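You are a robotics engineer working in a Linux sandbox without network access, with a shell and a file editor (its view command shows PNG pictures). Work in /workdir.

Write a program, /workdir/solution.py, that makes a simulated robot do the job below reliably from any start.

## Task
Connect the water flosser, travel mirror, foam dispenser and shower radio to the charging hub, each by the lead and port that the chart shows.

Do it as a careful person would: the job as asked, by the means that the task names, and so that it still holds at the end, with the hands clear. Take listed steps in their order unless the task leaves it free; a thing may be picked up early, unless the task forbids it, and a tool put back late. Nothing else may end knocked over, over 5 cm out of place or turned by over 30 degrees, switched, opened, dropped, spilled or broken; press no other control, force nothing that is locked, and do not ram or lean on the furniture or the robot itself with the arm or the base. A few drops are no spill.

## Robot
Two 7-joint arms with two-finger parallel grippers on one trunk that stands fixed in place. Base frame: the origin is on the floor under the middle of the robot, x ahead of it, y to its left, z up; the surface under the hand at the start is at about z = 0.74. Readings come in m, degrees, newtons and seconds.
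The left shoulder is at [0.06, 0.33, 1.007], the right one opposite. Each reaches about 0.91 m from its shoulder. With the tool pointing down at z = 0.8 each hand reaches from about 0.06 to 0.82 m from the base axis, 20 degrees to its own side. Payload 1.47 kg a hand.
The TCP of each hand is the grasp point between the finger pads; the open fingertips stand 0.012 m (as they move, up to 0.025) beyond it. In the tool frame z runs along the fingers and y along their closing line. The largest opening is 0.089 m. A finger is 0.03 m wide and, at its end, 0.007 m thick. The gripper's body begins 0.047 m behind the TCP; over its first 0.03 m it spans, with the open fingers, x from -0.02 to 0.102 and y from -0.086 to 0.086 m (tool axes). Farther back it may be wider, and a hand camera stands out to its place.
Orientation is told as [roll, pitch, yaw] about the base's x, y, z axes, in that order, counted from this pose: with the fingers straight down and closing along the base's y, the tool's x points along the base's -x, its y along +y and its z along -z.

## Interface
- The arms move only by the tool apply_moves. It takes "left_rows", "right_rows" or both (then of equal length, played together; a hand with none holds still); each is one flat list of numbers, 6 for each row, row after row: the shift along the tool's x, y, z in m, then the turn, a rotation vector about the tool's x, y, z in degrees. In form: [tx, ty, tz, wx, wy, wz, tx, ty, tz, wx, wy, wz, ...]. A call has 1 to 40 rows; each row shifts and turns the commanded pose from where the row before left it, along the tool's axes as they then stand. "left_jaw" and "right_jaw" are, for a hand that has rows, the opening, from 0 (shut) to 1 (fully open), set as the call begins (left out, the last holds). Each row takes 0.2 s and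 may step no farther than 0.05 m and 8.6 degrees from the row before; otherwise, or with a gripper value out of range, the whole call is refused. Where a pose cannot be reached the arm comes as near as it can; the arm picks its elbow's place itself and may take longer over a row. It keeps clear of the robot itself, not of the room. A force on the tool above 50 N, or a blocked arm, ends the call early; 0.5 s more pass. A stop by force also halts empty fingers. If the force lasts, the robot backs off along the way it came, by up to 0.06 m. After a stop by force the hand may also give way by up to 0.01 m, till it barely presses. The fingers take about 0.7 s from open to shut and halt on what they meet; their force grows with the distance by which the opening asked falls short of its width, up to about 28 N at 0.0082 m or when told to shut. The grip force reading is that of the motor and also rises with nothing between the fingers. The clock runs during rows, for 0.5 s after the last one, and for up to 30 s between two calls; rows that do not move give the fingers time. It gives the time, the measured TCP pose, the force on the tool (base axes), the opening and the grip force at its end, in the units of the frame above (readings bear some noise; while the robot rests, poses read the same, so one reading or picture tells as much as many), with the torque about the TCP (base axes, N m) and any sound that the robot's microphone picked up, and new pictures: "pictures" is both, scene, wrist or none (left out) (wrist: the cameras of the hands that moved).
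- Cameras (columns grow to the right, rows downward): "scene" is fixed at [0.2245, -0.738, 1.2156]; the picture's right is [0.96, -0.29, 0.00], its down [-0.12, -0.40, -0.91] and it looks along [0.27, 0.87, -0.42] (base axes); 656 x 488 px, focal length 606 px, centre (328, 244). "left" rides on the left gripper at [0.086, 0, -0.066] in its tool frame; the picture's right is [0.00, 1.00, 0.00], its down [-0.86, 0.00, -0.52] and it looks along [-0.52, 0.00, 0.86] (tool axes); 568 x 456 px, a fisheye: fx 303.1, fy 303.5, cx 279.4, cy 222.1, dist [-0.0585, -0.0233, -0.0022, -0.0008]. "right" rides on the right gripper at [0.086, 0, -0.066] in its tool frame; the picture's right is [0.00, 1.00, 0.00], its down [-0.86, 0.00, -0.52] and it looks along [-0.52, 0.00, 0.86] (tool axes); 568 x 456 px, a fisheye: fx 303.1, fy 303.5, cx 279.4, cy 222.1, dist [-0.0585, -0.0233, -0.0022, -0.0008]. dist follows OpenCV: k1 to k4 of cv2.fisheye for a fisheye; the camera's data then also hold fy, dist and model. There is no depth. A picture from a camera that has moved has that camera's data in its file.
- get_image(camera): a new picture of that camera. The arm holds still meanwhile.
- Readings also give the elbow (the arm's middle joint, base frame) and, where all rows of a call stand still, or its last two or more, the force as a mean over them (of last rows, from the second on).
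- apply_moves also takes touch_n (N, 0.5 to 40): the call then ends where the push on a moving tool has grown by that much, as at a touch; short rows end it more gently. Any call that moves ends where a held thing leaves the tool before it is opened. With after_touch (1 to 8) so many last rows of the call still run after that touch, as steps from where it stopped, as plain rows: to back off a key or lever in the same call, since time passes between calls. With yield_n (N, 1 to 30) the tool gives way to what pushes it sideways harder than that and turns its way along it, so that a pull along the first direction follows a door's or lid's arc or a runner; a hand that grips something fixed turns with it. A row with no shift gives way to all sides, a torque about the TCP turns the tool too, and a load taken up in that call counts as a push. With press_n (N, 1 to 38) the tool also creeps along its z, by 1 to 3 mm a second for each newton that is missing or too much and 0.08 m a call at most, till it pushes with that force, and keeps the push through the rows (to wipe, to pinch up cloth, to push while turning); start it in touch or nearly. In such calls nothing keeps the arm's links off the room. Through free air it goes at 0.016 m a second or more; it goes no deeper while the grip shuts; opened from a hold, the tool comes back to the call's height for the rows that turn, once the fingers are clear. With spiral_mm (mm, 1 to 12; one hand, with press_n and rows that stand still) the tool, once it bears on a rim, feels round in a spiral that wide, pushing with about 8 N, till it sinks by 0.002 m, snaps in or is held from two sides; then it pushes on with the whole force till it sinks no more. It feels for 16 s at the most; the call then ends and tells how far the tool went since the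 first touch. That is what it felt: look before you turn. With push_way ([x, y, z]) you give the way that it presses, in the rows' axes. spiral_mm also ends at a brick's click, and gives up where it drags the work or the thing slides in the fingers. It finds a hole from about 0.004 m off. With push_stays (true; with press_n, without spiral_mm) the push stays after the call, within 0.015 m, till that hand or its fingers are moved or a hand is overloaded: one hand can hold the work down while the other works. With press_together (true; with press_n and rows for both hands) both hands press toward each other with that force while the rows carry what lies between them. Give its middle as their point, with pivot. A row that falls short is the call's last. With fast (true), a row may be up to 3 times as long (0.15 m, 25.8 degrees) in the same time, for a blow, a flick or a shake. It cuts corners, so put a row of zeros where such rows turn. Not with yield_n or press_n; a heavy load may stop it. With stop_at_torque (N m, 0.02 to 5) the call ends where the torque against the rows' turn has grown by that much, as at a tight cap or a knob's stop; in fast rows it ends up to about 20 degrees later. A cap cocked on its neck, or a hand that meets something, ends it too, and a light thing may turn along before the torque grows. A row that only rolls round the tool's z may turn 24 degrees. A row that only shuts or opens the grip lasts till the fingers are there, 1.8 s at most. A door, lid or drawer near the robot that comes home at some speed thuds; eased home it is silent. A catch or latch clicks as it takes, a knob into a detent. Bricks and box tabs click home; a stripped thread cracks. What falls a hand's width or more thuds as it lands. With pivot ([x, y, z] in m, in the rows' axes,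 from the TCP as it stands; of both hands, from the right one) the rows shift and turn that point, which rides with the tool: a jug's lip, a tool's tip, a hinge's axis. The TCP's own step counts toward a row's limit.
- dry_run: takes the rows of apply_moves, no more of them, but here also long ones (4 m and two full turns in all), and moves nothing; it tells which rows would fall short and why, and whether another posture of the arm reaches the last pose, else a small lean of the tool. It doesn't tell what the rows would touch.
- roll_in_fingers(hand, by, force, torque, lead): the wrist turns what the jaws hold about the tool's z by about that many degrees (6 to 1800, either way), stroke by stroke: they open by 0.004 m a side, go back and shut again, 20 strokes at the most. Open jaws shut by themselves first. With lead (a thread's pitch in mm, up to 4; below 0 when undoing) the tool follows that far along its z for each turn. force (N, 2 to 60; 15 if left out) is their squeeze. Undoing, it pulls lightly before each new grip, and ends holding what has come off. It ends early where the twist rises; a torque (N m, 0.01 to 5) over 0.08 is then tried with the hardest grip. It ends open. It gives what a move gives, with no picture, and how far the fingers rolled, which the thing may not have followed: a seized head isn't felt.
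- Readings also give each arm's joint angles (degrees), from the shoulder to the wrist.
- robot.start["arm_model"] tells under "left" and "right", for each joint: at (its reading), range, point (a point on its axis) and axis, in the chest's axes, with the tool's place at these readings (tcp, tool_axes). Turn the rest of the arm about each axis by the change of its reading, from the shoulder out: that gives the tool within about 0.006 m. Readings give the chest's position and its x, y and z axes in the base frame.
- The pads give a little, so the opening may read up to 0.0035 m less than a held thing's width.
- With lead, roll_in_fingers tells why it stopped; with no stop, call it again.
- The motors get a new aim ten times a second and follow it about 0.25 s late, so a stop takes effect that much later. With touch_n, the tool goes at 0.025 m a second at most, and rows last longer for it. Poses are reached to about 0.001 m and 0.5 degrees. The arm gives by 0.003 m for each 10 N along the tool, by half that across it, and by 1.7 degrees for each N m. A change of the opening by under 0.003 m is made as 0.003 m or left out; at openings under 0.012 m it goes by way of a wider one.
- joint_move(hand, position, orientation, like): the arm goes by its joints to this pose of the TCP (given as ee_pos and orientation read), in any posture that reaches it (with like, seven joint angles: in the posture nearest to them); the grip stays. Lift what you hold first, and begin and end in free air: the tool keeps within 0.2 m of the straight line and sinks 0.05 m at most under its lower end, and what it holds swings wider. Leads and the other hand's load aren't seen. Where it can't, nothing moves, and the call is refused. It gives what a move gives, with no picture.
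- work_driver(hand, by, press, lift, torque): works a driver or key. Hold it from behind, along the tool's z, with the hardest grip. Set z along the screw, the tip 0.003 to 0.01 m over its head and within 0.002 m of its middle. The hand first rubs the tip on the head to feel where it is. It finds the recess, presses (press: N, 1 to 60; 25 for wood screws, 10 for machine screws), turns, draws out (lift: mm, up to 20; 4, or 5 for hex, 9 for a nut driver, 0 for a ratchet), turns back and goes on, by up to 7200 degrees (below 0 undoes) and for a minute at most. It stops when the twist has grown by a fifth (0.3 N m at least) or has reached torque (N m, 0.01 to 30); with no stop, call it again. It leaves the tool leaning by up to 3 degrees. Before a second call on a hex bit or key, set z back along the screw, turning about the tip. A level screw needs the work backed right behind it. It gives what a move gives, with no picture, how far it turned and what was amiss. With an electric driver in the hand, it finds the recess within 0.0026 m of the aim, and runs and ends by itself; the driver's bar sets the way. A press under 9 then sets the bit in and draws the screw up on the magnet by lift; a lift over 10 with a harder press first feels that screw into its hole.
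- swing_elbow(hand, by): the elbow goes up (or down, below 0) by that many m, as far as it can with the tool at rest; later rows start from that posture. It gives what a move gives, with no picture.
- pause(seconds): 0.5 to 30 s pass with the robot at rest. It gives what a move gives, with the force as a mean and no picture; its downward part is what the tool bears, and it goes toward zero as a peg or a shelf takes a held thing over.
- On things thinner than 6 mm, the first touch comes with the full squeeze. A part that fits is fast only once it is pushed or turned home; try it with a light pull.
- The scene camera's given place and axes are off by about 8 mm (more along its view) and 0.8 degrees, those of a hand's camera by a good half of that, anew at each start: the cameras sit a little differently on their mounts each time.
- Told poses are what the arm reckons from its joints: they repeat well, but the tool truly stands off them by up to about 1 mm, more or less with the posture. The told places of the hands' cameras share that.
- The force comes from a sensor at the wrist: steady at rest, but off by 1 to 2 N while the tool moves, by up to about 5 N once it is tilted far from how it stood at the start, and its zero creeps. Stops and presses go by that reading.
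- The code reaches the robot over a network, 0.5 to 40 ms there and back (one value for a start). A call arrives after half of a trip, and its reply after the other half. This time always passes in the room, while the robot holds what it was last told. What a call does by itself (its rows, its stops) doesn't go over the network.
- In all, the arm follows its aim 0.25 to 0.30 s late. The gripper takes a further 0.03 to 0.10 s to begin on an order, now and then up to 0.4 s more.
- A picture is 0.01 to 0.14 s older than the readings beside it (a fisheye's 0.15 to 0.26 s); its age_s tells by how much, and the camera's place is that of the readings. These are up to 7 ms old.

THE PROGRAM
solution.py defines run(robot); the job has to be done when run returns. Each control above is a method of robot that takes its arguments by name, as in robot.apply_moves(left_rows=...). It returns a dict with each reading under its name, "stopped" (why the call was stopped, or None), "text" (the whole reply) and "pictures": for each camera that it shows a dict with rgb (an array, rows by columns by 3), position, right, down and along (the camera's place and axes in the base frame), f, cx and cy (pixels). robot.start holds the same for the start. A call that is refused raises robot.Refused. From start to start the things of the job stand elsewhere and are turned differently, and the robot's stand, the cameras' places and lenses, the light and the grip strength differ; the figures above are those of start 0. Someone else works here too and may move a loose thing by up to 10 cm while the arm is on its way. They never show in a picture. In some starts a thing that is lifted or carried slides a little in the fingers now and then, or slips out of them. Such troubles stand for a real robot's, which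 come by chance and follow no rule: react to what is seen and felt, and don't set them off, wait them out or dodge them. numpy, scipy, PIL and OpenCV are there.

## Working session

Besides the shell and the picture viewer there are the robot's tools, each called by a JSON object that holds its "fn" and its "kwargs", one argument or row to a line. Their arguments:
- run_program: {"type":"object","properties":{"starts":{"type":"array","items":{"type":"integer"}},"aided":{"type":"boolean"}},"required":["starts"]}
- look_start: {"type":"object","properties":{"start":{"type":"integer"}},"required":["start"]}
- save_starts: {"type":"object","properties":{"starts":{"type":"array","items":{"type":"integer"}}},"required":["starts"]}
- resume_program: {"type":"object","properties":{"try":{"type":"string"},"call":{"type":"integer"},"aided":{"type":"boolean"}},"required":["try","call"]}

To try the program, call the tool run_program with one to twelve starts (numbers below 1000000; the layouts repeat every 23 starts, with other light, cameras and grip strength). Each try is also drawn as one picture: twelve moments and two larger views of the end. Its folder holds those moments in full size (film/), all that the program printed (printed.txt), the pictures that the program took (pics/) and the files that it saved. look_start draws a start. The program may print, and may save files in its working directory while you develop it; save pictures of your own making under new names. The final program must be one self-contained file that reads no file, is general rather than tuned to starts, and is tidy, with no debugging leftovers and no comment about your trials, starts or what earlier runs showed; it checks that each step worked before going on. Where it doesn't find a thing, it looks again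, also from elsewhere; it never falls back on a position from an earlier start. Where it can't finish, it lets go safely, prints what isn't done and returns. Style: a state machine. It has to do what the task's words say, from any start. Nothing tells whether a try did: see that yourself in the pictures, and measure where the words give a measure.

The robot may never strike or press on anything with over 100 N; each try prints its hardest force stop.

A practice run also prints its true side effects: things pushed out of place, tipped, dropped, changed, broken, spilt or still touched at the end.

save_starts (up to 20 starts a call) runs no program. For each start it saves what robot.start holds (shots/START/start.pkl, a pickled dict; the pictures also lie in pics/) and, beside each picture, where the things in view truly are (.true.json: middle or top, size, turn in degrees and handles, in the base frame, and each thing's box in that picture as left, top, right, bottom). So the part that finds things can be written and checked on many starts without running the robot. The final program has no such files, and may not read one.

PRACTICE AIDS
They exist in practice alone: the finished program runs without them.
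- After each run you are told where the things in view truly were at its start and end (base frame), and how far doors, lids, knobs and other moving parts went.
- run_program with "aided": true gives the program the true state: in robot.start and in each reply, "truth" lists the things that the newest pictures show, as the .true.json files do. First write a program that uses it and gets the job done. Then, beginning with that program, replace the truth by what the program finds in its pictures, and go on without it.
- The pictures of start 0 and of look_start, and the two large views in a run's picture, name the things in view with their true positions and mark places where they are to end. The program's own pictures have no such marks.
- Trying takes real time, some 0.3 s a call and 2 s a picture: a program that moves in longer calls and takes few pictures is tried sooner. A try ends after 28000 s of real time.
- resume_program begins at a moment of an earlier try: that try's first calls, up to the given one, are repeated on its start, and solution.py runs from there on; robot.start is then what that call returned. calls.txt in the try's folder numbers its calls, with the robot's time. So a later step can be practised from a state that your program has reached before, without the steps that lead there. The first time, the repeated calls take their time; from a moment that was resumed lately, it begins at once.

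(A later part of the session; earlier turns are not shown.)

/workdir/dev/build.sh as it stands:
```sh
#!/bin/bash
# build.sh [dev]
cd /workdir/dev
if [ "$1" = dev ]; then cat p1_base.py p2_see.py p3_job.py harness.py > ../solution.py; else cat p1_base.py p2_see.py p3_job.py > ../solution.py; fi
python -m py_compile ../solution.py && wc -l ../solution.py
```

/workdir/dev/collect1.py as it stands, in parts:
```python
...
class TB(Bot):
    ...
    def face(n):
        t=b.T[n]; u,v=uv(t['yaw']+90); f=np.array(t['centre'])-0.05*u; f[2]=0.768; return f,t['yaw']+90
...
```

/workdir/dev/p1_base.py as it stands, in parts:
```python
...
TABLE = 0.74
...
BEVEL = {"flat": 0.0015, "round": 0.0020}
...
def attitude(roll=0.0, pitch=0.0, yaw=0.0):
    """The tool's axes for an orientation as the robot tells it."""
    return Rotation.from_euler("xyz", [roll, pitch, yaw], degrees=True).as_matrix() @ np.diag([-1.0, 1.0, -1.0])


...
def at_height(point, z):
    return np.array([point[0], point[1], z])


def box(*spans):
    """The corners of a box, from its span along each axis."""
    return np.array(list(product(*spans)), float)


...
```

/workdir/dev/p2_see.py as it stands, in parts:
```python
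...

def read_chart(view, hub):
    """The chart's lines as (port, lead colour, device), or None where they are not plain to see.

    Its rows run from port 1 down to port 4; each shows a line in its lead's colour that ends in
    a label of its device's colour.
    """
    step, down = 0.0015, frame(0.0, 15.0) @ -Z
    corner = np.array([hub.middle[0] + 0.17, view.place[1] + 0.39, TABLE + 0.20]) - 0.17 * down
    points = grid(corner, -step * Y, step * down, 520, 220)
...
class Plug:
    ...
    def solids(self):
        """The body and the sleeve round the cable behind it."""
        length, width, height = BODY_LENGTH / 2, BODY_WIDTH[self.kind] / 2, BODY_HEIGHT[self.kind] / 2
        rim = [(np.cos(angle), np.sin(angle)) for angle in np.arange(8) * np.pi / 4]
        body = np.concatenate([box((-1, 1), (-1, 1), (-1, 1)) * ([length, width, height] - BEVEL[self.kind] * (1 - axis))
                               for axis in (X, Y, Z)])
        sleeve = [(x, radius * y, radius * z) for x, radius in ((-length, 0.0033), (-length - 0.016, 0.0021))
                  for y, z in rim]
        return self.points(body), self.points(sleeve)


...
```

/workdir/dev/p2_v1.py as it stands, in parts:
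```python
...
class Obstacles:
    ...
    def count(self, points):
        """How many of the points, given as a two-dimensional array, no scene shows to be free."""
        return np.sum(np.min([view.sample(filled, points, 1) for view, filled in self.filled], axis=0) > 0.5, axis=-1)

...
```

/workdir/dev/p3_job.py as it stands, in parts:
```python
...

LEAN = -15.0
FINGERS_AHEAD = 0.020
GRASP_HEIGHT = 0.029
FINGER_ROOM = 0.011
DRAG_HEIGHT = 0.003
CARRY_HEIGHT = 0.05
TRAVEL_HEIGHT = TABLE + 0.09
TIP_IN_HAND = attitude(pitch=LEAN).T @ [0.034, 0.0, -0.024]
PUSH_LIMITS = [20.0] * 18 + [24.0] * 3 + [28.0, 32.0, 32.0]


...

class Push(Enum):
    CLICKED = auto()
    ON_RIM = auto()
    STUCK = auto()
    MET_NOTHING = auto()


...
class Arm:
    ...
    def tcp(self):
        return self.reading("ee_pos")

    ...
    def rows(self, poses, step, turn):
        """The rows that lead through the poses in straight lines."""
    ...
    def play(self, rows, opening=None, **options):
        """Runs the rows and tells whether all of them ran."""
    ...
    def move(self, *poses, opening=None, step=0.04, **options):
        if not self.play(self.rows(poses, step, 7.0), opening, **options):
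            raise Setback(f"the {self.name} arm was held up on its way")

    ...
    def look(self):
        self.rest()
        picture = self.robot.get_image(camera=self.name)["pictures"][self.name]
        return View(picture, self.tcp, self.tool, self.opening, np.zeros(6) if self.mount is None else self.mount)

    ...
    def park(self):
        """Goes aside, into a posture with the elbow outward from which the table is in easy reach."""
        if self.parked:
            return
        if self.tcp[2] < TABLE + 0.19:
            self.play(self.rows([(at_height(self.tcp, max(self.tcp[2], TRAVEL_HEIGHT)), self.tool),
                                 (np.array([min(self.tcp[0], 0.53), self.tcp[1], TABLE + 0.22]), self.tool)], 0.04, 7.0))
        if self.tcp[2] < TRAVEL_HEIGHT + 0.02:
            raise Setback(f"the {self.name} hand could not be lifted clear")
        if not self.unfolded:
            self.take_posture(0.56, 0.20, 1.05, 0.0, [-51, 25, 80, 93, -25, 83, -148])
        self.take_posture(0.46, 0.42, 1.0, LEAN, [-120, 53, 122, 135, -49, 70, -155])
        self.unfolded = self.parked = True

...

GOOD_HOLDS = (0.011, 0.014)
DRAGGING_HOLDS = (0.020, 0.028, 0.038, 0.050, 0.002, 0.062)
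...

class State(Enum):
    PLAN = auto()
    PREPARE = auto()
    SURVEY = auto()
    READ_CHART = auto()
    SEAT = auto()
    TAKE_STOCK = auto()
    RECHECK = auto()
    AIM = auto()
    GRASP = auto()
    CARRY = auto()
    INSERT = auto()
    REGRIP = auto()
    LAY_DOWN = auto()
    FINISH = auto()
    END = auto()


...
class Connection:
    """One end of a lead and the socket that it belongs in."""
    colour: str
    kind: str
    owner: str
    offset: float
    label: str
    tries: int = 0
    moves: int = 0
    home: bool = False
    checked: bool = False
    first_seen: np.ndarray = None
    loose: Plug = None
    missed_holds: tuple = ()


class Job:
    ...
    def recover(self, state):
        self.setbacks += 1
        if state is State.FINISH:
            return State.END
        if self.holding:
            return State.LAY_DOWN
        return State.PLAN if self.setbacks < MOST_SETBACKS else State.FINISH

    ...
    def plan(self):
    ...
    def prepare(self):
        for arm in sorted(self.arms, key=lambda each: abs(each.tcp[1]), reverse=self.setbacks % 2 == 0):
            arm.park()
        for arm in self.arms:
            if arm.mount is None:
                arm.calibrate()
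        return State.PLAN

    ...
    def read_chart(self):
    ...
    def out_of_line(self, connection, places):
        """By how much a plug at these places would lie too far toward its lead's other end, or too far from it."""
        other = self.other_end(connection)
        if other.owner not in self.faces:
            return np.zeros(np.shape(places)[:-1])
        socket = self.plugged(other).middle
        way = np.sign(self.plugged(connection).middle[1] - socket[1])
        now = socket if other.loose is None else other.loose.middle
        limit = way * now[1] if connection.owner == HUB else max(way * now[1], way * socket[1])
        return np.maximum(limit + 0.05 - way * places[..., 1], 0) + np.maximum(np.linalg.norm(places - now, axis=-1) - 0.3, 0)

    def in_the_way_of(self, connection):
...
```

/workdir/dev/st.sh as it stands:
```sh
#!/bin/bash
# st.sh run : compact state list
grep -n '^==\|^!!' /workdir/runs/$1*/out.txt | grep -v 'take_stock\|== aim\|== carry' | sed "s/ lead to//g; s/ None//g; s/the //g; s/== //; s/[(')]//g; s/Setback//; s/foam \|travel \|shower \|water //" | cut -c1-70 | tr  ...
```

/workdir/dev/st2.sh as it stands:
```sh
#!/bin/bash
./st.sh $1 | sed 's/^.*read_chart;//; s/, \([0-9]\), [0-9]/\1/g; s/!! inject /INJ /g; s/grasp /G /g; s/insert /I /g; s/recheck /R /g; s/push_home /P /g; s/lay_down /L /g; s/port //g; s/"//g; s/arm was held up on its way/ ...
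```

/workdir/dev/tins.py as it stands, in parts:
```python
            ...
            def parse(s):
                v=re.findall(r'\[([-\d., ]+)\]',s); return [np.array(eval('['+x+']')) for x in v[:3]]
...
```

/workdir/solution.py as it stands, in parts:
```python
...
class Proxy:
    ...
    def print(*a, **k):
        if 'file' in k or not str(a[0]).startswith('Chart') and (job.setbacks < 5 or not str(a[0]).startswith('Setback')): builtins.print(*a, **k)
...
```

{"fn": "run_program", "kwargs": {
  "starts": [20,15,18,14],
  "aided": true
}}

```text
start 20: the program ran to its end; ended at 1245 s after 898 calls; force stops 0; side effects: none; picture: runs/021_start20/film.png
truly, at the start (base frame, m): blue lead middle [0.454, 0.124, 0.743]; blue flat plug middle [0.546, 0.039, 0.745], turned -108.0 degrees; blue round plug middle [0.578, 0.138, 0.746], turned -108.0 degrees; red lead middle [0.475, 0.335, 0.743]; red flat plug middle [0.569, 0.254, 0.745], turned -106.0 degrees; red round plug middle [0.598, 0.354, 0.746], turned -106.0 degrees; green lead middle [0.46, -0.109, 0.743]; green flat plug middle [0.554, -0.028, 0.745], turned -74.0 degrees; green round plug middle [0.584, -0.128, 0.746], turned -74.0 degrees; orange lead middle [0.417, -0.198, 0.744]; orange flat plug middle [0.515, -0.12, 0.745], turned -76.0 degrees; orange round plug middle [0.54, -0.221, 0.746], turned -76.0 degrees; travel mirror middle [0.703, 0.165, 0.835], turned -83.0 degrees; water flosser middle [0.718, 0.298, 0.835], turned -89.0 degrees; charging hub middle [0.711, -0.01, 0.763], turned -95.0 degrees; foam dispenser middle [0.704, -0.161, 0.815], turned -86.0 degrees
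truly, at the end (base frame, m): blue lead middle [0.567, 0.154, 0.754]; blue flat plug middle [0.654, 0.011, 0.768], turned -94.0 degrees; blue round plug middle [0.655, 0.297, 0.768], turned -88.0 degrees; red lead middle [0.544, 0.106, 0.753]; red flat plug middle [0.655, 0.045, 0.768], turned -90.0 degrees; red round plug middle [0.656, 0.162, 0.768], turned -90.0 degrees; green lead middle [0.544, -0.115, 0.752]; green flat plug middle [0.655, -0.063, 0.768], turned -90.0 degrees; green round plug middle [0.656, -0.162, 0.768], turned -90.0 degrees; orange lead middle [0.567, -0.171, 0.757]; orange flat plug middle [0.655, -0.027, 0.768], turned -88.0 degrees; orange round plug middle [0.654, -0.314, 0.768], turned -90.0 degrees; shower radio middle [0.72, -0.314, 0.798], turned -90.0 degrees; water flosser middle [0.72, 0.298, 0.835], turned -90.0 degrees; foam dispenser middle [0.72, -0.162, 0.815], turned -90.0 degrees; travel mirror middle [0.72, 0.162, 0.835], turned -90.0 degrees
Setback: the charging hub is not where it was
Setback: the plug of the green lead to the foam dispenser is not where it was
Setback: dropped
Setback: the water flosser is not where it was
Setback: the plug of the red lead to port 1 did not go home
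Done: all four leads are plugged in at both ends.
tries [3, 2, 2, 2, 2, 1, 2, 2] setbacks 6 real 1404

start 15: the program ran to its end; ended at 1010 s after 747 calls; force stops 0; side effects: none; picture: runs/021_start15/film.png
truly, at the start (base frame, m): blue lead middle [0.411, 0.01, 0.743]; blue flat plug middle [0.534, -0.007, 0.745], turned -73.0 degrees; blue round plug middle [0.504, 0.093, 0.746], turned -73.0 degrees; red lead middle [0.42, 0.154, 0.743]; red flat plug middle [0.544, 0.136, 0.745], turned -74.0 degrees; red round plug middle [0.514, 0.236, 0.746], turned -74.0 degrees; green lead middle [0.419, -0.147, 0.743]; green flat plug middle [0.539, -0.115, 0.745], turned -100.0 degrees; green round plug middle [0.522, -0.218, 0.746], turned -100.0 degrees; orange lead middle [0.334, -0.341, 0.741]; orange flat plug middle [0.412, -0.244, 0.745], turned -64.0 degrees; orange round plug middle [0.459, -0.337, 0.746], turned -64.0 degrees; water flosser middle [0.645, 0.262, 0.835], turned -91.0 degrees; travel mirror middle [0.66, 0.13, 0.835], turned -80.0 degrees; foam dispenser middle [0.655, -0.204, 0.815], turned -84.0 degrees; shower radio middle [0.659, -0.332, 0.798], turned -85.0 degrees
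truly, at the end (base frame, m): blue lead middle [0.52, 0.115, 0.757]; blue flat plug middle [0.605, -0.031, 0.768], turned -90.0 degrees; blue round plug middle [0.605, 0.262, 0.768], turned -90.0 degrees; red lead middle [0.494, 0.069, 0.753]; red flat plug middle [0.605, 0.004, 0.768], turned -90.0 degrees; red round plug middle [0.606, 0.13, 0.768], turned -90.0 degrees; green lead middle [0.494, -0.154, 0.752]; green flat plug middle [0.605, -0.104, 0.768], turned -90.0 degrees; green round plug middle [0.606, -0.204, 0.768], turned -90.0 degrees; orange lead middle [0.511, -0.199, 0.757]; orange flat plug middle [0.605, -0.068, 0.768], turned -89.0 degrees; orange round plug middle [0.604, -0.332, 0.768], turned -90.0 degrees; shower radio middle [0.67, -0.332, 0.798], turned -90.0 degrees; water flosser middle [0.67, 0.262, 0.835], turned -90.0 degrees; foam dispenser middle [0.67, -0.204, 0.815], turned -90.0 degrees; travel mirror middle [0.67, 0.13, 0.835], turned -90.0 degrees
Setback: the plug of the green lead to port 4 is not where it was
Setback: the foam dispenser is not where it was
Setback: dropped
Setback: the shower radio is not where it was
Setback: dropped
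Done: all four leads are plugged in at both ends.
tries [2, 1, 1, 2, 2, 2, 2, 2] setbacks 6 real 1163

start 18: the program ran to its end; ended at 1202 s after 898 calls; force stops 0; side effects: none; picture: runs/021_start18/film.png
truly, at the start (base frame, m): blue lead middle [0.481, -0.023, 0.743]; blue flat plug middle [0.603, -0.047, 0.745], turned -77.0 degrees; blue round plug middle [0.579, 0.054, 0.746], turned -77.0 degrees; red lead middle [0.487, 0.175, 0.743]; red flat plug middle [0.602, 0.127, 0.745], turned -88.0 degrees; red round plug middle [0.598, 0.231, 0.746], turned -88.0 degrees; green lead middle [0.452, -0.182, 0.743]; green flat plug middle [0.554, -0.111, 0.745], turned -79.0 degrees; green round plug middle [0.573, -0.213, 0.746], turned -79.0 degrees; orange lead middle [0.468, -0.293, 0.743]; orange flat plug middle [0.589, -0.262, 0.745], turned -100.0 degrees; orange round plug middle [0.571, -0.365, 0.746], turned -100.0 degrees; travel mirror middle [0.712, 0.096, 0.835], turned -88.0 degrees; water flosser middle [0.707, 0.26, 0.835], turned -87.0 degrees; foam dispenser middle [0.701, -0.222, 0.815], turned -92.0 degrees
truly, at the end (base frame, m): blue lead middle [0.571, 0.11, 0.757]; blue flat plug middle [0.655, -0.037, 0.768], turned -91.0 degrees; blue round plug middle [0.656, 0.259, 0.768], turned -90.0 degrees; red lead middle [0.543, 0.05, 0.753]; red flat plug middle [0.654, -0.002, 0.768], turned -90.0 degrees; red round plug middle [0.656, 0.095, 0.768], turned -90.0 degrees; green lead middle [0.544, -0.167, 0.752]; green flat plug middle [0.655, -0.109, 0.768], turned -90.0 degrees; green round plug middle [0.656, -0.223, 0.768], turned -90.0 degrees; orange lead middle [0.564, -0.214, 0.758];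 orange flat plug middle [0.654, -0.075, 0.768], turned -85.0 degrees; orange round plug middle [0.656, -0.351, 0.768], turned -90.0 degrees; shower radio middle [0.72, -0.351, 0.798], turned -90.0 degrees; water flosser middle [0.72, 0.259, 0.835], turned -90.0 degrees; foam dispenser middle [0.72, -0.223, 0.815], turned -90.0 degrees
Setback: dropped
Setback: the plug of the red lead to the travel mirror did not go home
Setback: the travel mirror is not where it was
Setback: the plug of the green lead to port 4 did not go home
Setback: the foam dispenser is not where it was
Done: all four leads are plugged in at both ends.
tries [2, 3, 2, 2, 2, 2, 3, 2] setbacks 9 real 1351

start 14: the program ran to its end; ended at 1220 s after 883 calls; force stops 0; side effects: none; picture: runs/021_start14/film.png
truly, at the start (base frame, m): blue lead middle [0.379, 0.201, 0.743]; blue flat plug middle [0.478, 0.126, 0.745], turned -102.0 degrees; blue round plug middle [0.5, 0.227, 0.746], turned -102.0 degrees; red lead middle [0.375, 0.395, 0.743]; red flat plug middle [0.455, 0.299, 0.745], turned -115.0 degrees; red round plug middle [0.5, 0.393, 0.746], turned -115.0 degrees; green lead middle [0.404, -0.035, 0.743]; green flat plug middle [0.511, 0.028, 0.745], turned -84.0 degrees; green round plug middle [0.522, -0.075, 0.746], turned -84.0 degrees; orange lead middle [0.448, -0.188, 0.743]; orange flat plug middle [0.566, -0.148, 0.745], turned -96.0 degrees; orange round plug middle [0.555, -0.252, 0.746], turned -96.0 degrees; foam dispenser middle [0.648, -0.062, 0.815], turned -84.0 degrees; shower radio middle [0.669, -0.21, 0.798], turned -90.0 degrees; charging hub middle [0.657, 0.103, 0.763], turned -96.0 degrees; travel mirror middle [0.663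, 0.277, 0.835], turned -88.0 degrees
truly, at the end (base frame, m): blue lead middle [0.518, 0.267, 0.755]; blue flat plug middle [0.605, 0.124, 0.768], turned -91.0 degrees; blue round plug middle [0.606, 0.41, 0.767], turned -90.0 degrees; red lead middle [0.494, 0.22, 0.753]; red flat plug middle [0.605, 0.161, 0.768], turned -91.0 degrees; red round plug middle [0.606, 0.276, 0.768], turned -90.0 degrees; green lead middle [0.494, -0.004, 0.752]; green flat plug middle [0.605, 0.052, 0.768], turned -90.0 degrees; green round plug middle [0.606, -0.062, 0.768], turned -90.0 degrees; orange lead middle [0.521, -0.061, 0.759]; orange flat plug middle [0.605, 0.088, 0.768], turned -88.0 degrees; orange round plug middle [0.604, -0.21, 0.768], turned -90.0 degrees; water flosser middle [0.67, 0.41, 0.835], turned -90.0 degrees; travel mirror middle [0.67, 0.276, 0.835], turned -90.0 degrees; shower radio middle [0.67, -0.21, 0.798], turned -90.0 degrees; charging hub middle [0.67, 0.106, 0.763], turned -90.0 degrees
Setback: the charging hub is not where it was
Setback: dropped
Setback: dropped
Setback: the plug of the red lead to the travel mirror did not go home
Setback: the right arm was held up on its way
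Done: all four leads are plugged in at both ends.
tries [2, 2, 1, 1, 2, 2, 2, 2] setbacks 6 real 1431
```

```bash
cd /workdir/dev; cp p3_job.py p3_021.py; for s in 18 14; do echo "--$s"; ./st2.sh 021_start$s 2200 | sed 's/[0-9]*:seat;/s;/g'; done; grep -n -B2 "held up" ../runs/021_start1[48]/out.txt | cut -c1-230 | sed 's/^..\/runs\/021_//'
```

```text
--18
s;s;s;s;s;129:G red 11;143:INJ drop, 1.1;148:!! dropped;149:L red 11, 11, lift;166:G red 12;184:I red 12;215:INJ late, -0.05, 0.0;216:G red mirror1;235:I red mirror1;248:!! plug of red mirror did not go home;249:L red mirror1, 11, lift;281:!! mirror is not where it was;282:survey red mirror2;298:seat red mirror2;326:G red mirror3;345:I red mirror3;374:G green 41;378:INJ hold, 0.01;393:I green 41;419:regrip green 41;424:!! plug of green 4 did not go home;425:L green 41, 11, lift;444:G green 42;455:L green 42, 28, low;478:G green 43;496:I green 43;521:INJ face, -0.02, 0.02;531:!! dispenser is not where it was;532:survey green dispenser1;548:seat green dispenser1;578:G green dispenser2;596:I green dispenser2;626:G orange 31;640:INJ drop, 1.1;646:!! dropped;647:L orange 31, 11, lift;665:G orange 32;683:I orange 32;714:INJ plug, 0.02, -0.08;718:G orange radio1;722:!! plug of orange radio is not where it was;746:G orange radio2;764:I orange radio2;791:G blue 21;805:INJ drop, 1.1;810:!! dropped;811:L blue 21, 11, lift;828:G blue 22;846:I blue 22;871:INJ face0.1;881:!! flosser is not where it was;882:survey blue flosser1;898:seat blue flosser1;921:R red 12;947:G blue flosser2;966:I blue flosser2;987:finish green dispenser2;
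--14
s;s;s;s;s;124:INJ face, -0.03, -0.05;134:!! charging hub is not where it was;135:survey green 41;151:seat green 41;179:G green 42;197:I green 42;223:G green dispenser1;237:INJ drop, 1.1;242:!! dropped;243:L green dispenser1, 11, lift;260:G green dispenser2;278:I green dispenser2;309:G red 11;323:INJ drop, 1.1;329:!! dropped;330:L red 11, 11, lift;350:G red 12;368:I red 12;401:INJ late, 0, -0.04;402:G red mirror1;421:I red mirror1;502:!! plug of red mirror did not go home;503:L red mirror1, 11, lift;518:G blue 20;529:L blue 20, 2, low;547:G blue flosser0;558:L blue flosser0, 2, low;579:G red mirror2;597:I red mirror2;623:INJ face0.036;627:G blue 21;645:I blue 21;674:G blue flosser1;678:INJ hold, 0.007;694:I blue flosser1;720:regrip blue flosser1;746:G orange 31;760:INJ drop, 1.1;763:!! right held;764:L orange 31, 11, lift;779:R red 12;797:R blue 21;815:R green 42;840:G orange 32;859:I orange 32;890:INJ plug0.1;894:G orange radio1;898:!! plug of orange radio is not where it was;922:G orange radio2;940:I orange radio2;961:finish green dispenser2;
start14/out.txt-761-979.1 carry.move orange flat r [0.5603, -0.0005, 0.803] [0.0, -15.1, -2.5] F [0.2, -0.2, 0.0] w 0.0168  
start14/out.txt-762-981.6 carry.move orange flat r [0.5607, 0.0364, 0.7979] [-0.1, -15.0, -1.0] F [0.0, -0.3, 0.2] w 0.0168 stopped in row 10 (right hand): the force on the tool changed by as much as was asked; the 
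start14/out.txt:763:!! Setback('the right arm was held up on its way')
```

```bash
cd /workdir/dev; ./build.sh; python -m pyflakes ../solution.py 2>&1 | head; python -m flake8 --version 2>&1 | head -1; awk 'length>120{print FILENAME": "FNR": "length}' p1_base.py p2_see.py p3_job.py; python - <<'EOF'
import ast,re,collections
src=open('/workdir/solution.py').read(); t=ast.parse(src)
names=[n.name for n in ast.walk(t) if isinstance(n,(ast.FunctionDef,ast.ClassDef))]+[x.id for n in t.body if isinstance(n,ast.Assign) for x in ast.walk(n) if isinstance(x,ast.Name) and isinstance(x.ctx,ast.Store)]
print('once:',[n for n in names if len(re.findall(r'\b'+n+r'\b',src))<2])
EOF
sed -n '/^class Job/,/def seat/p' p3_job.py
```

```text
1380 ../solution.py
python3.13: No module named pyflakes
python3.13: No module named flake8
p2_see.py: 218: 121
p3_job.py: 122: 121
p3_job.py: 280: 121
p3_job.py: 389: 121
p3_job.py: 498: 126
p3_job.py: 585: 123
once: ['plan', 'prepare', 'survey', 'seat', 'take_stock', 'recheck', 'carry', 'insert', 'regrip', 'lay_down', 'finish']
class Job:
    def __init__(self, robot):
        self.robot = robot
        self.arms = [Arm(robot, name) for name in SIDE]
        self.faces, self.seated, self.connections = {}, set(), []
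        self.surveys = self.setbacks = 0
        self.rail_yaw = None
        self.scenes, self.maps = [], {}
        self.arm = self.connection = self.wish = None
        self.grasp_yaw = self.grasp_z = self.hold = 0.0
        self.holding = self.may_lift = self.bound_for_socket = False

    def run(self):
        state = State.PLAN
        while state is not State.END:
            try:
                state = getattr(self, state.name.lower())()
            except (Setback, self.robot.Refused) as setback:
                print(f"Setback: {setback}")
                state = self.recover(state)

    def recover(self, state):
        self.setbacks += 1
        if state is State.FINISH:
            return State.END
        if self.holding:
            return State.LAY_DOWN
        return State.PLAN if self.setbacks < MOST_SETBACKS else State.FINISH

    # ---- helpers

    def lane(self):
        """The x up to which a hand can pass along the row of things."""
        return min((face.middle[0] for face in self.faces.values()), default=0.62) - 0.05

    def take(self, arm):
        """Sets both arms aside, so that this one starts its work from a good posture."""
        for each in self.arms:
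            each.park()
        self.arm = arm
        return arm

    def arm_for(self, point):
        return max(self.arms, key=lambda arm: arm.side * point[1])

    def travel(self, arm, tcp, tool, opening):
        """Takes the empty hand to a pose, over the leads and in front of the things."""
        start = at_height(arm.tcp, max(arm.tcp[2], TRAVEL_HEIGHT))
        poses = [(start, arm.tool)] if start[2] > arm.tcp[2] + 0.002 else []
        if poses:
            arm.move(*poses)
        lane = [np.array([min(point[0], self.lane()), point[1], max(point[2], TRAVEL_HEIGHT)]) for point in (start, tcp)]
        arm.move((lane[0], arm.tool), (lane[1], tool), (tcp, tool), opening=opening)

    def viewpoint(self, face, offset=0.0):
        return face.socket(offset) - 0.05 * X + 0.075 * Z, leaning(0.0)

    def measure(self, arm, name, offset=0.0):
        """Looks at a face from close by; where it is not there, it is forgotten."""
        face = self.faces[name]
        plugs = [each for each in self.connections if each.owner == name and each.home]
        turns = np.arange(-6.0, 6.1, 2.0) if name == HUB and not plugs else (0.0,)
        for change in (0 * X, 0.025 * (Y + Z) - 0.02 * X, 0.025 * (Z - Y) - 0.02 * X):
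            tcp, tool = self.viewpoint(face, offset)
            self.travel(arm, tcp + change, tool, 0.053)
            finder = FaceFinder(Scene(arm.look()), name == HUB)
            seen = finder.near(face, 45, turns)
            as_expected = np.all(np.abs(seen.middle - face.middle) < [0.009, 0.005, 1.0])
            if seen.score > (0.45 if as_expected else FACE_SCORE) and finder.owner(seen) == name:
                return seen, finder.view
        for connection in plugs:
            seen = self.face_behind(arm, connection)
            if seen:
                return seen, finder.view
        del self.faces[name]
        self.seated.discard(name)
        self.surveys = 0
        raise Setback(f"the {name} is not where it was")

    def face_behind(self, arm, connection):
        """The face that a plug would be home in, if it stands at a socket's height; else None."""
        expected, scenes = self.plugged(connection), []
        for side in (arm.side, -arm.side):
            self.travel(arm, expected.middle - 0.04 * X + 0.045 * side * Y + 0.11 * Z, leaning(0.0), FULL_OPENING)
            scenes.append(Scene(arm.look()))
        other = self.other_end(connection)
        if other.home and other.owner in self.faces:
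            blank_out(scenes, other.colour, self.plugged(other), margin=25)
        plug = raised_plug(scenes, connection.colour, expected)
        return plug and Face(plug.shifted(BODY_LENGTH / 2 + 0.001, -connection.offset).middle, plug.yaw)

    def measure_seated(self, arm, name, offset=0.0):
        """Measures a face whose x is known by touch; one that has left the rail is to be seated anew."""
        seen, view = self.measure(arm, name, offset)
        face = self.faces[name]
        spot = seen.socket(offset)
        if abs(spot[0] - face.socket(offset)[0]) > 0.009 or (name == HUB and abs(seen.yaw - face.yaw) > 3.0):
            self.faces[name] = seen
            self.seated.discard(name)
            raise Setback(f"the {name} does not stand against the rail")
        spot = view.place + (spot - view.place) * (face.socket(offset)[0] - view.place[0]) / (spot[0] - view.place[0])
        face.middle[1] += spot[1] - face.socket(offset)[1]

    def plugged(self, connection):
        """The plug as it stands when it is home."""
        face = self.faces[connection.owner]
        return Plug(connection.kind, face.socket(connection.offset), face.yaw).shifted(-BODY_LENGTH / 2 - 0.001)

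    def ends(self, colour):
        """The two connections of a lead, the hub's first."""
        return [each for each in self.connections if each.colour == colour]

    def other_end(self, connection):
        return next(each for each in self.ends(connection.colour) if each is not connection)

    def unseated(self):
        """The things that still have to take a plug, and are not known to stand against the rail."""
        return [each.owner for each in self.connections
                if not each.home and each.owner in self.faces and each.owner not in self.seated]

    def let_go(self):
        self.holding = False
        for connection in self.connections:
            connection.checked = False
        self.arm.rest(BODY_WIDTH[self.connection.kind] + 0.009, rows=2)
        self.arm.shift(0.03 * Z, step=0.015)

    # ---- states

    def plan(self):
        if any(arm.mount is None for arm in self.arms):
            return State.PREPARE
        if len(self.faces) <= len(DEVICE_COLOURS) and self.surveys < 3:
            return State.SURVEY
        if HUB not in self.faces:
            return State.FINISH
        if not self.connections:
            return State.READ_CHART
        return State.SEAT if self.unseated() else State.TAKE_STOCK

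    def prepare(self):
        for arm in sorted(self.arms, key=lambda each: abs(each.tcp[1]), reverse=self.setbacks % 2 == 0):
            arm.park()
        for arm in self.arms:
            if arm.mount is None:
                arm.calibrate()
        return State.PLAN

    def survey(self):
        """Looks along the row for the things that are missing, from other places each time."""
        places = ((0.28, 0.05), (0.40, 0.16), (0.34, 0.22, 0.10))[self.surveys]
        distance = (0.10, 0.07, 0.16)[self.surveys]
        self.surveys += 1
        known = set(self.faces)
        for arm in self.arms:
            self.take(arm)
            for y in places:
                x = min(self.lane() - distance, 0.55)
                self.travel(arm, np.array([x, arm.side * y, TABLE + 0.205]), attitude(pitch=-35.0), FULL_OPENING)
                for name, face in faces_in(Scene(arm.look())).items():
                    if name not in known and face.score > (self.faces[name].score if name in self.faces else FACE_SCORE):
                        self.faces[name] = face
        return State.PLAN

    def read_chart(self):
        hub = self.faces[HUB]
        arm = self.take(self.arm_for(hub.middle))
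        for back, aside, z, pitch in ((0.12, 0.0, 1.0, -58.0), (0.14, 0.05, 1.08, -45.0), (0.14, -0.05, 1.08, -45.0)):
            self.travel(arm, at_height(hub.middle - back * X + aside * Y, z), attitude(pitch=pitch), FULL_OPENING)
            lines = read_chart(arm.look(), hub)
            if lines:
                break
        else:
            raise Setback("the chart could not be read")
        for port, colour, device in lines:
            print(f"Chart: port {port}, {colour} lead, {device}")
            self.connections += [Connection(colour, "flat", HUB, PORT_OFFSETS[port], f"{colour} lead to port {port}"),
                                 Connection(colour, "round", device, 0.0, f"{colour} lead to the {device}")]
        return State.PLAN

    def seat(self):
```

```bash
cd /workdir/dev; python - <<'EOF'
def rep(a,b,n=1):
    global s
    assert s.count(a)>=1,a
    s=s.replace(a,b) if n==0 else s.replace(a,b,n)
s=open('p2_see.py').read()
rep('''        body = np.concatenate([box((-1, 1), (-1, 1), (-1, 1)) * ([length, width, height] - BEVEL[self.kind] * (1 - axis))
                               for axis in (X, Y, Z)])
''','''        cube = box((-1, 1), (-1, 1), (-1, 1))
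        body = np.concatenate([cube * ([length, width, height] - BEVEL[self.kind] * (1 - axis)) for axis in (X, Y, Z)])
''')
rep('def read_chart(view, hub):','def chart_lines(view, hub):')
open('p2_see.py','w').write(s)

s=open('p3_job.py').read()
rep('''LEAN = -15.0
FINGERS_AHEAD = 0.020
GRASP_HEIGHT = 0.029
FINGER_ROOM = 0.011
DRAG_HEIGHT = 0.003
CARRY_HEIGHT = 0.05
TRAVEL_HEIGHT = TABLE + 0.09
TIP_IN_HAND = attitude(pitch=LEAN).T @ [0.034, 0.0, -0.024]
PUSH_LIMITS = [20.0] * 18 + [24.0] * 3 + [28.0, 32.0, 32.0]
''','''LEAN = -15.0                  # pitch of the hand for work at the table
FINGERS_AHEAD = 0.020         # how far the fingertips then stand ahead of the TCP
GRASP_HEIGHT = 0.029          # and how high the TCP is when they touch the table
TRAVEL_HEIGHT = TABLE + 0.09
TIP_IN_HAND = attitude(pitch=LEAN).T @ [0.034, 0.0, -0.024]      # a held plug's tip, in the tool's axes
PUSH_LIMITS = [20.0] * 18 + [24.0] * 3 + [28.0, 32.0, 32.0]      # step by step, the push up to which a plug goes on
''')
rep('''class Push(Enum):
''','''class Push(Enum):
    """How the push on a plug ended."""
''')
rep('''            self.play(self.rows([(at_height(self.tcp, max(self.tcp[2], TRAVEL_HEIGHT)), self.tool),
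                                 (np.array([min(self.tcp[0], 0.53), self.tcp[1], TABLE + 0.22]), self.tool)], 0.04, 7.0))
''','''            up = at_height(self.tcp, max(self.tcp[2], TRAVEL_HEIGHT))
            back = np.array([min(self.tcp[0], 0.53), self.tcp[1], TABLE + 0.22])
            self.play(self.rows([(up, self.tool), (back, self.tool)], 0.04, 7.0))
''')
i=s.index('GOOD_HOLDS = '); j=s.index('class State(Enum):')
s=s[:i]+'''# A hold is the distance from a plug's middle back to the TCP.
GOOD_HOLDS = (0.011, 0.014)
DRAGGING_HOLDS = (0.020, 0.028, 0.038, 0.050, 0.002, 0.062)
FINGER_SPAN = (-0.012, 0.022)     # what the fingertips cover, behind and ahead of the TCP
FINGER_ROOM = 0.011               # how much wider than a plug the fingers open
DRAG_HEIGHT = 0.003
CARRY_HEIGHT = 0.05
SNAG = 3.0                        # the pull at which a carried lead counts as caught
PROBES = 0.0035 * np.array([(0, 0), (0, 1), (0, -1), (1, 0), (-1, 0), (1, 1), (-1, -1), (-1, 1), (1, -1)])  # left, up
FEW_CELLS = 3                     # so many cells of a map may be mere noise
FACE_SCORE = 0.62
FIRST_LANE = 0.57                 # how far ahead a hand may go before anything has been found
MOST_TRIES = 8                    # for each plug: tries to plug it in
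MOST_MOVES = 3                    # for each plug: moves out of another lead's way
MOST_SETBACKS = 30


'''+s[j:]
rep('''class State(Enum):
''','''class State(Enum):
    """Each state but END is the method of Job with its name, which returns the next state."""
''')
rep('''    offset: float
    label: str
    tries: int = 0
    moves: int = 0
    home: bool = False
    checked: bool = False
    first_seen: np.ndarray = None
    loose: Plug = None
    missed_holds: tuple = ()
''','''    offset: float                     # of the socket from the middle of its owner's face
    label: str
    tries: int = 0
    moves: int = 0
    home: bool = False                # it has clicked in, and has not been found missing since
    checked: bool = False             # it has had a close look since a plug was last handled
    first_seen: np.ndarray = None     # where the overview showed it when it had just gone in
    loose: Plug = None                # where it lies on the table
    missed_holds: tuple = ()
''')
rep('''class Job:
    def __init__''','''class Job:
    """What is known of the table, and the states that get the job done."""

    def __init__''')
rep('''    def recover(self, state):
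''','''    def recover(self, state):
        """The state to go on with after a setback: a held plug is always laid down first."""
''')
rep('''        return min((face.middle[0] for face in self.faces.values()), default=0.62) - 0.05
''','''        return min((face.middle[0] - 0.05 for face in self.faces.values()), default=FIRST_LANE)
''')
rep('''        poses = [(start, arm.tool)] if start[2] > arm.tcp[2] + 0.002 else []
        if poses:
            arm.move(*poses)
        lane = [np.array([min(point[0], self.lane()), point[1], max(point[2], TRAVEL_HEIGHT)]) for point in (start, tcp)]
''','''        if start[2] > arm.tcp[2] + 0.002:
            arm.move((start, arm.tool))
        lane = [np.array([min(x, self.lane()), y, max(z, TRAVEL_HEIGHT)]) for x, y, z in (start, tcp)]
''')
rep('''    def plan(self):
''','''    def plan(self):
        """Picks the first of the steps that is still needed."""
''')
rep('''    def prepare(self):
''','''    def prepare(self):
        """Brings the arms into their working posture and calibrates their cameras."""
''')
rep('''    def read_chart(self):
''','''    def read_chart(self):
        """Reads from the chart behind the hub which lead joins which port and device."""
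''')
rep('lines = read_chart(arm.look(), hub)','lines = chart_lines(arm.look(), hub)')
rep('''        return np.maximum(limit + 0.05 - way * places[..., 1], 0) + np.maximum(np.linalg.norm(places - now, axis=-1) - 0.3, 0)
''','''        too_near, too_far = limit + 0.05 - way * places[..., 1], np.linalg.norm(places - now, axis=-1) - 0.3
        return np.maximum(too_near, 0) + np.maximum(too_far, 0)
''')
open('p3_job.py','w').write(s)
EOF
awk 'length>120{print FILENAME": "FNR": "length": "$0}' p1_base.py p2_see.py p3_job.py; sed -n '/def seat/,$p' p3_job.py | grep -n "    def " | cut -c1-80 | tr '\n' ' '
```

```text
p3_job.py: 398: 121:                     if name not in known and face.score > (self.faces[name].score if name in self.faces else FACE_SCORE):
p3_job.py: 596: 123:                     poses = [self.viewpoint(face, self.connection.offset), *poses, (socket - 0.005 * X, leaning(face.yaw))]
1:    def seat(self): 28:    def look_over_table(self, back, aside): 38:    def nearest_scene(self, point): 41:    def looks_unchanged(self, connection): 52:    def find_loose(self, scenes): 63:    def foreign(self, colour): 67:    def covered(self, connection): 73:    def future(self, colour, other): 81:    def out_of_line(self, connection, places): 93:    def in_the_way_of(self, connection): 109:    def rank(self, connection): 118:    def take_stock(self): 148:    def recheck(self): 160:    def yaws_for(self, plug): 167:    def choose_arm(self, to_socket): 189:    def aim(self): 193:    def best_hold(self, yaw, opening): 205:    def grasp(self): 239:    def holds_well(self): 249:    def carry(self): 263:    def insert(self): 276:    def regrip(self): 288:    def after_push(self, outcome): 298:    def lay_down(self): 316:    def free_spot(self, yaw): 340:    def finish(self):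 
```

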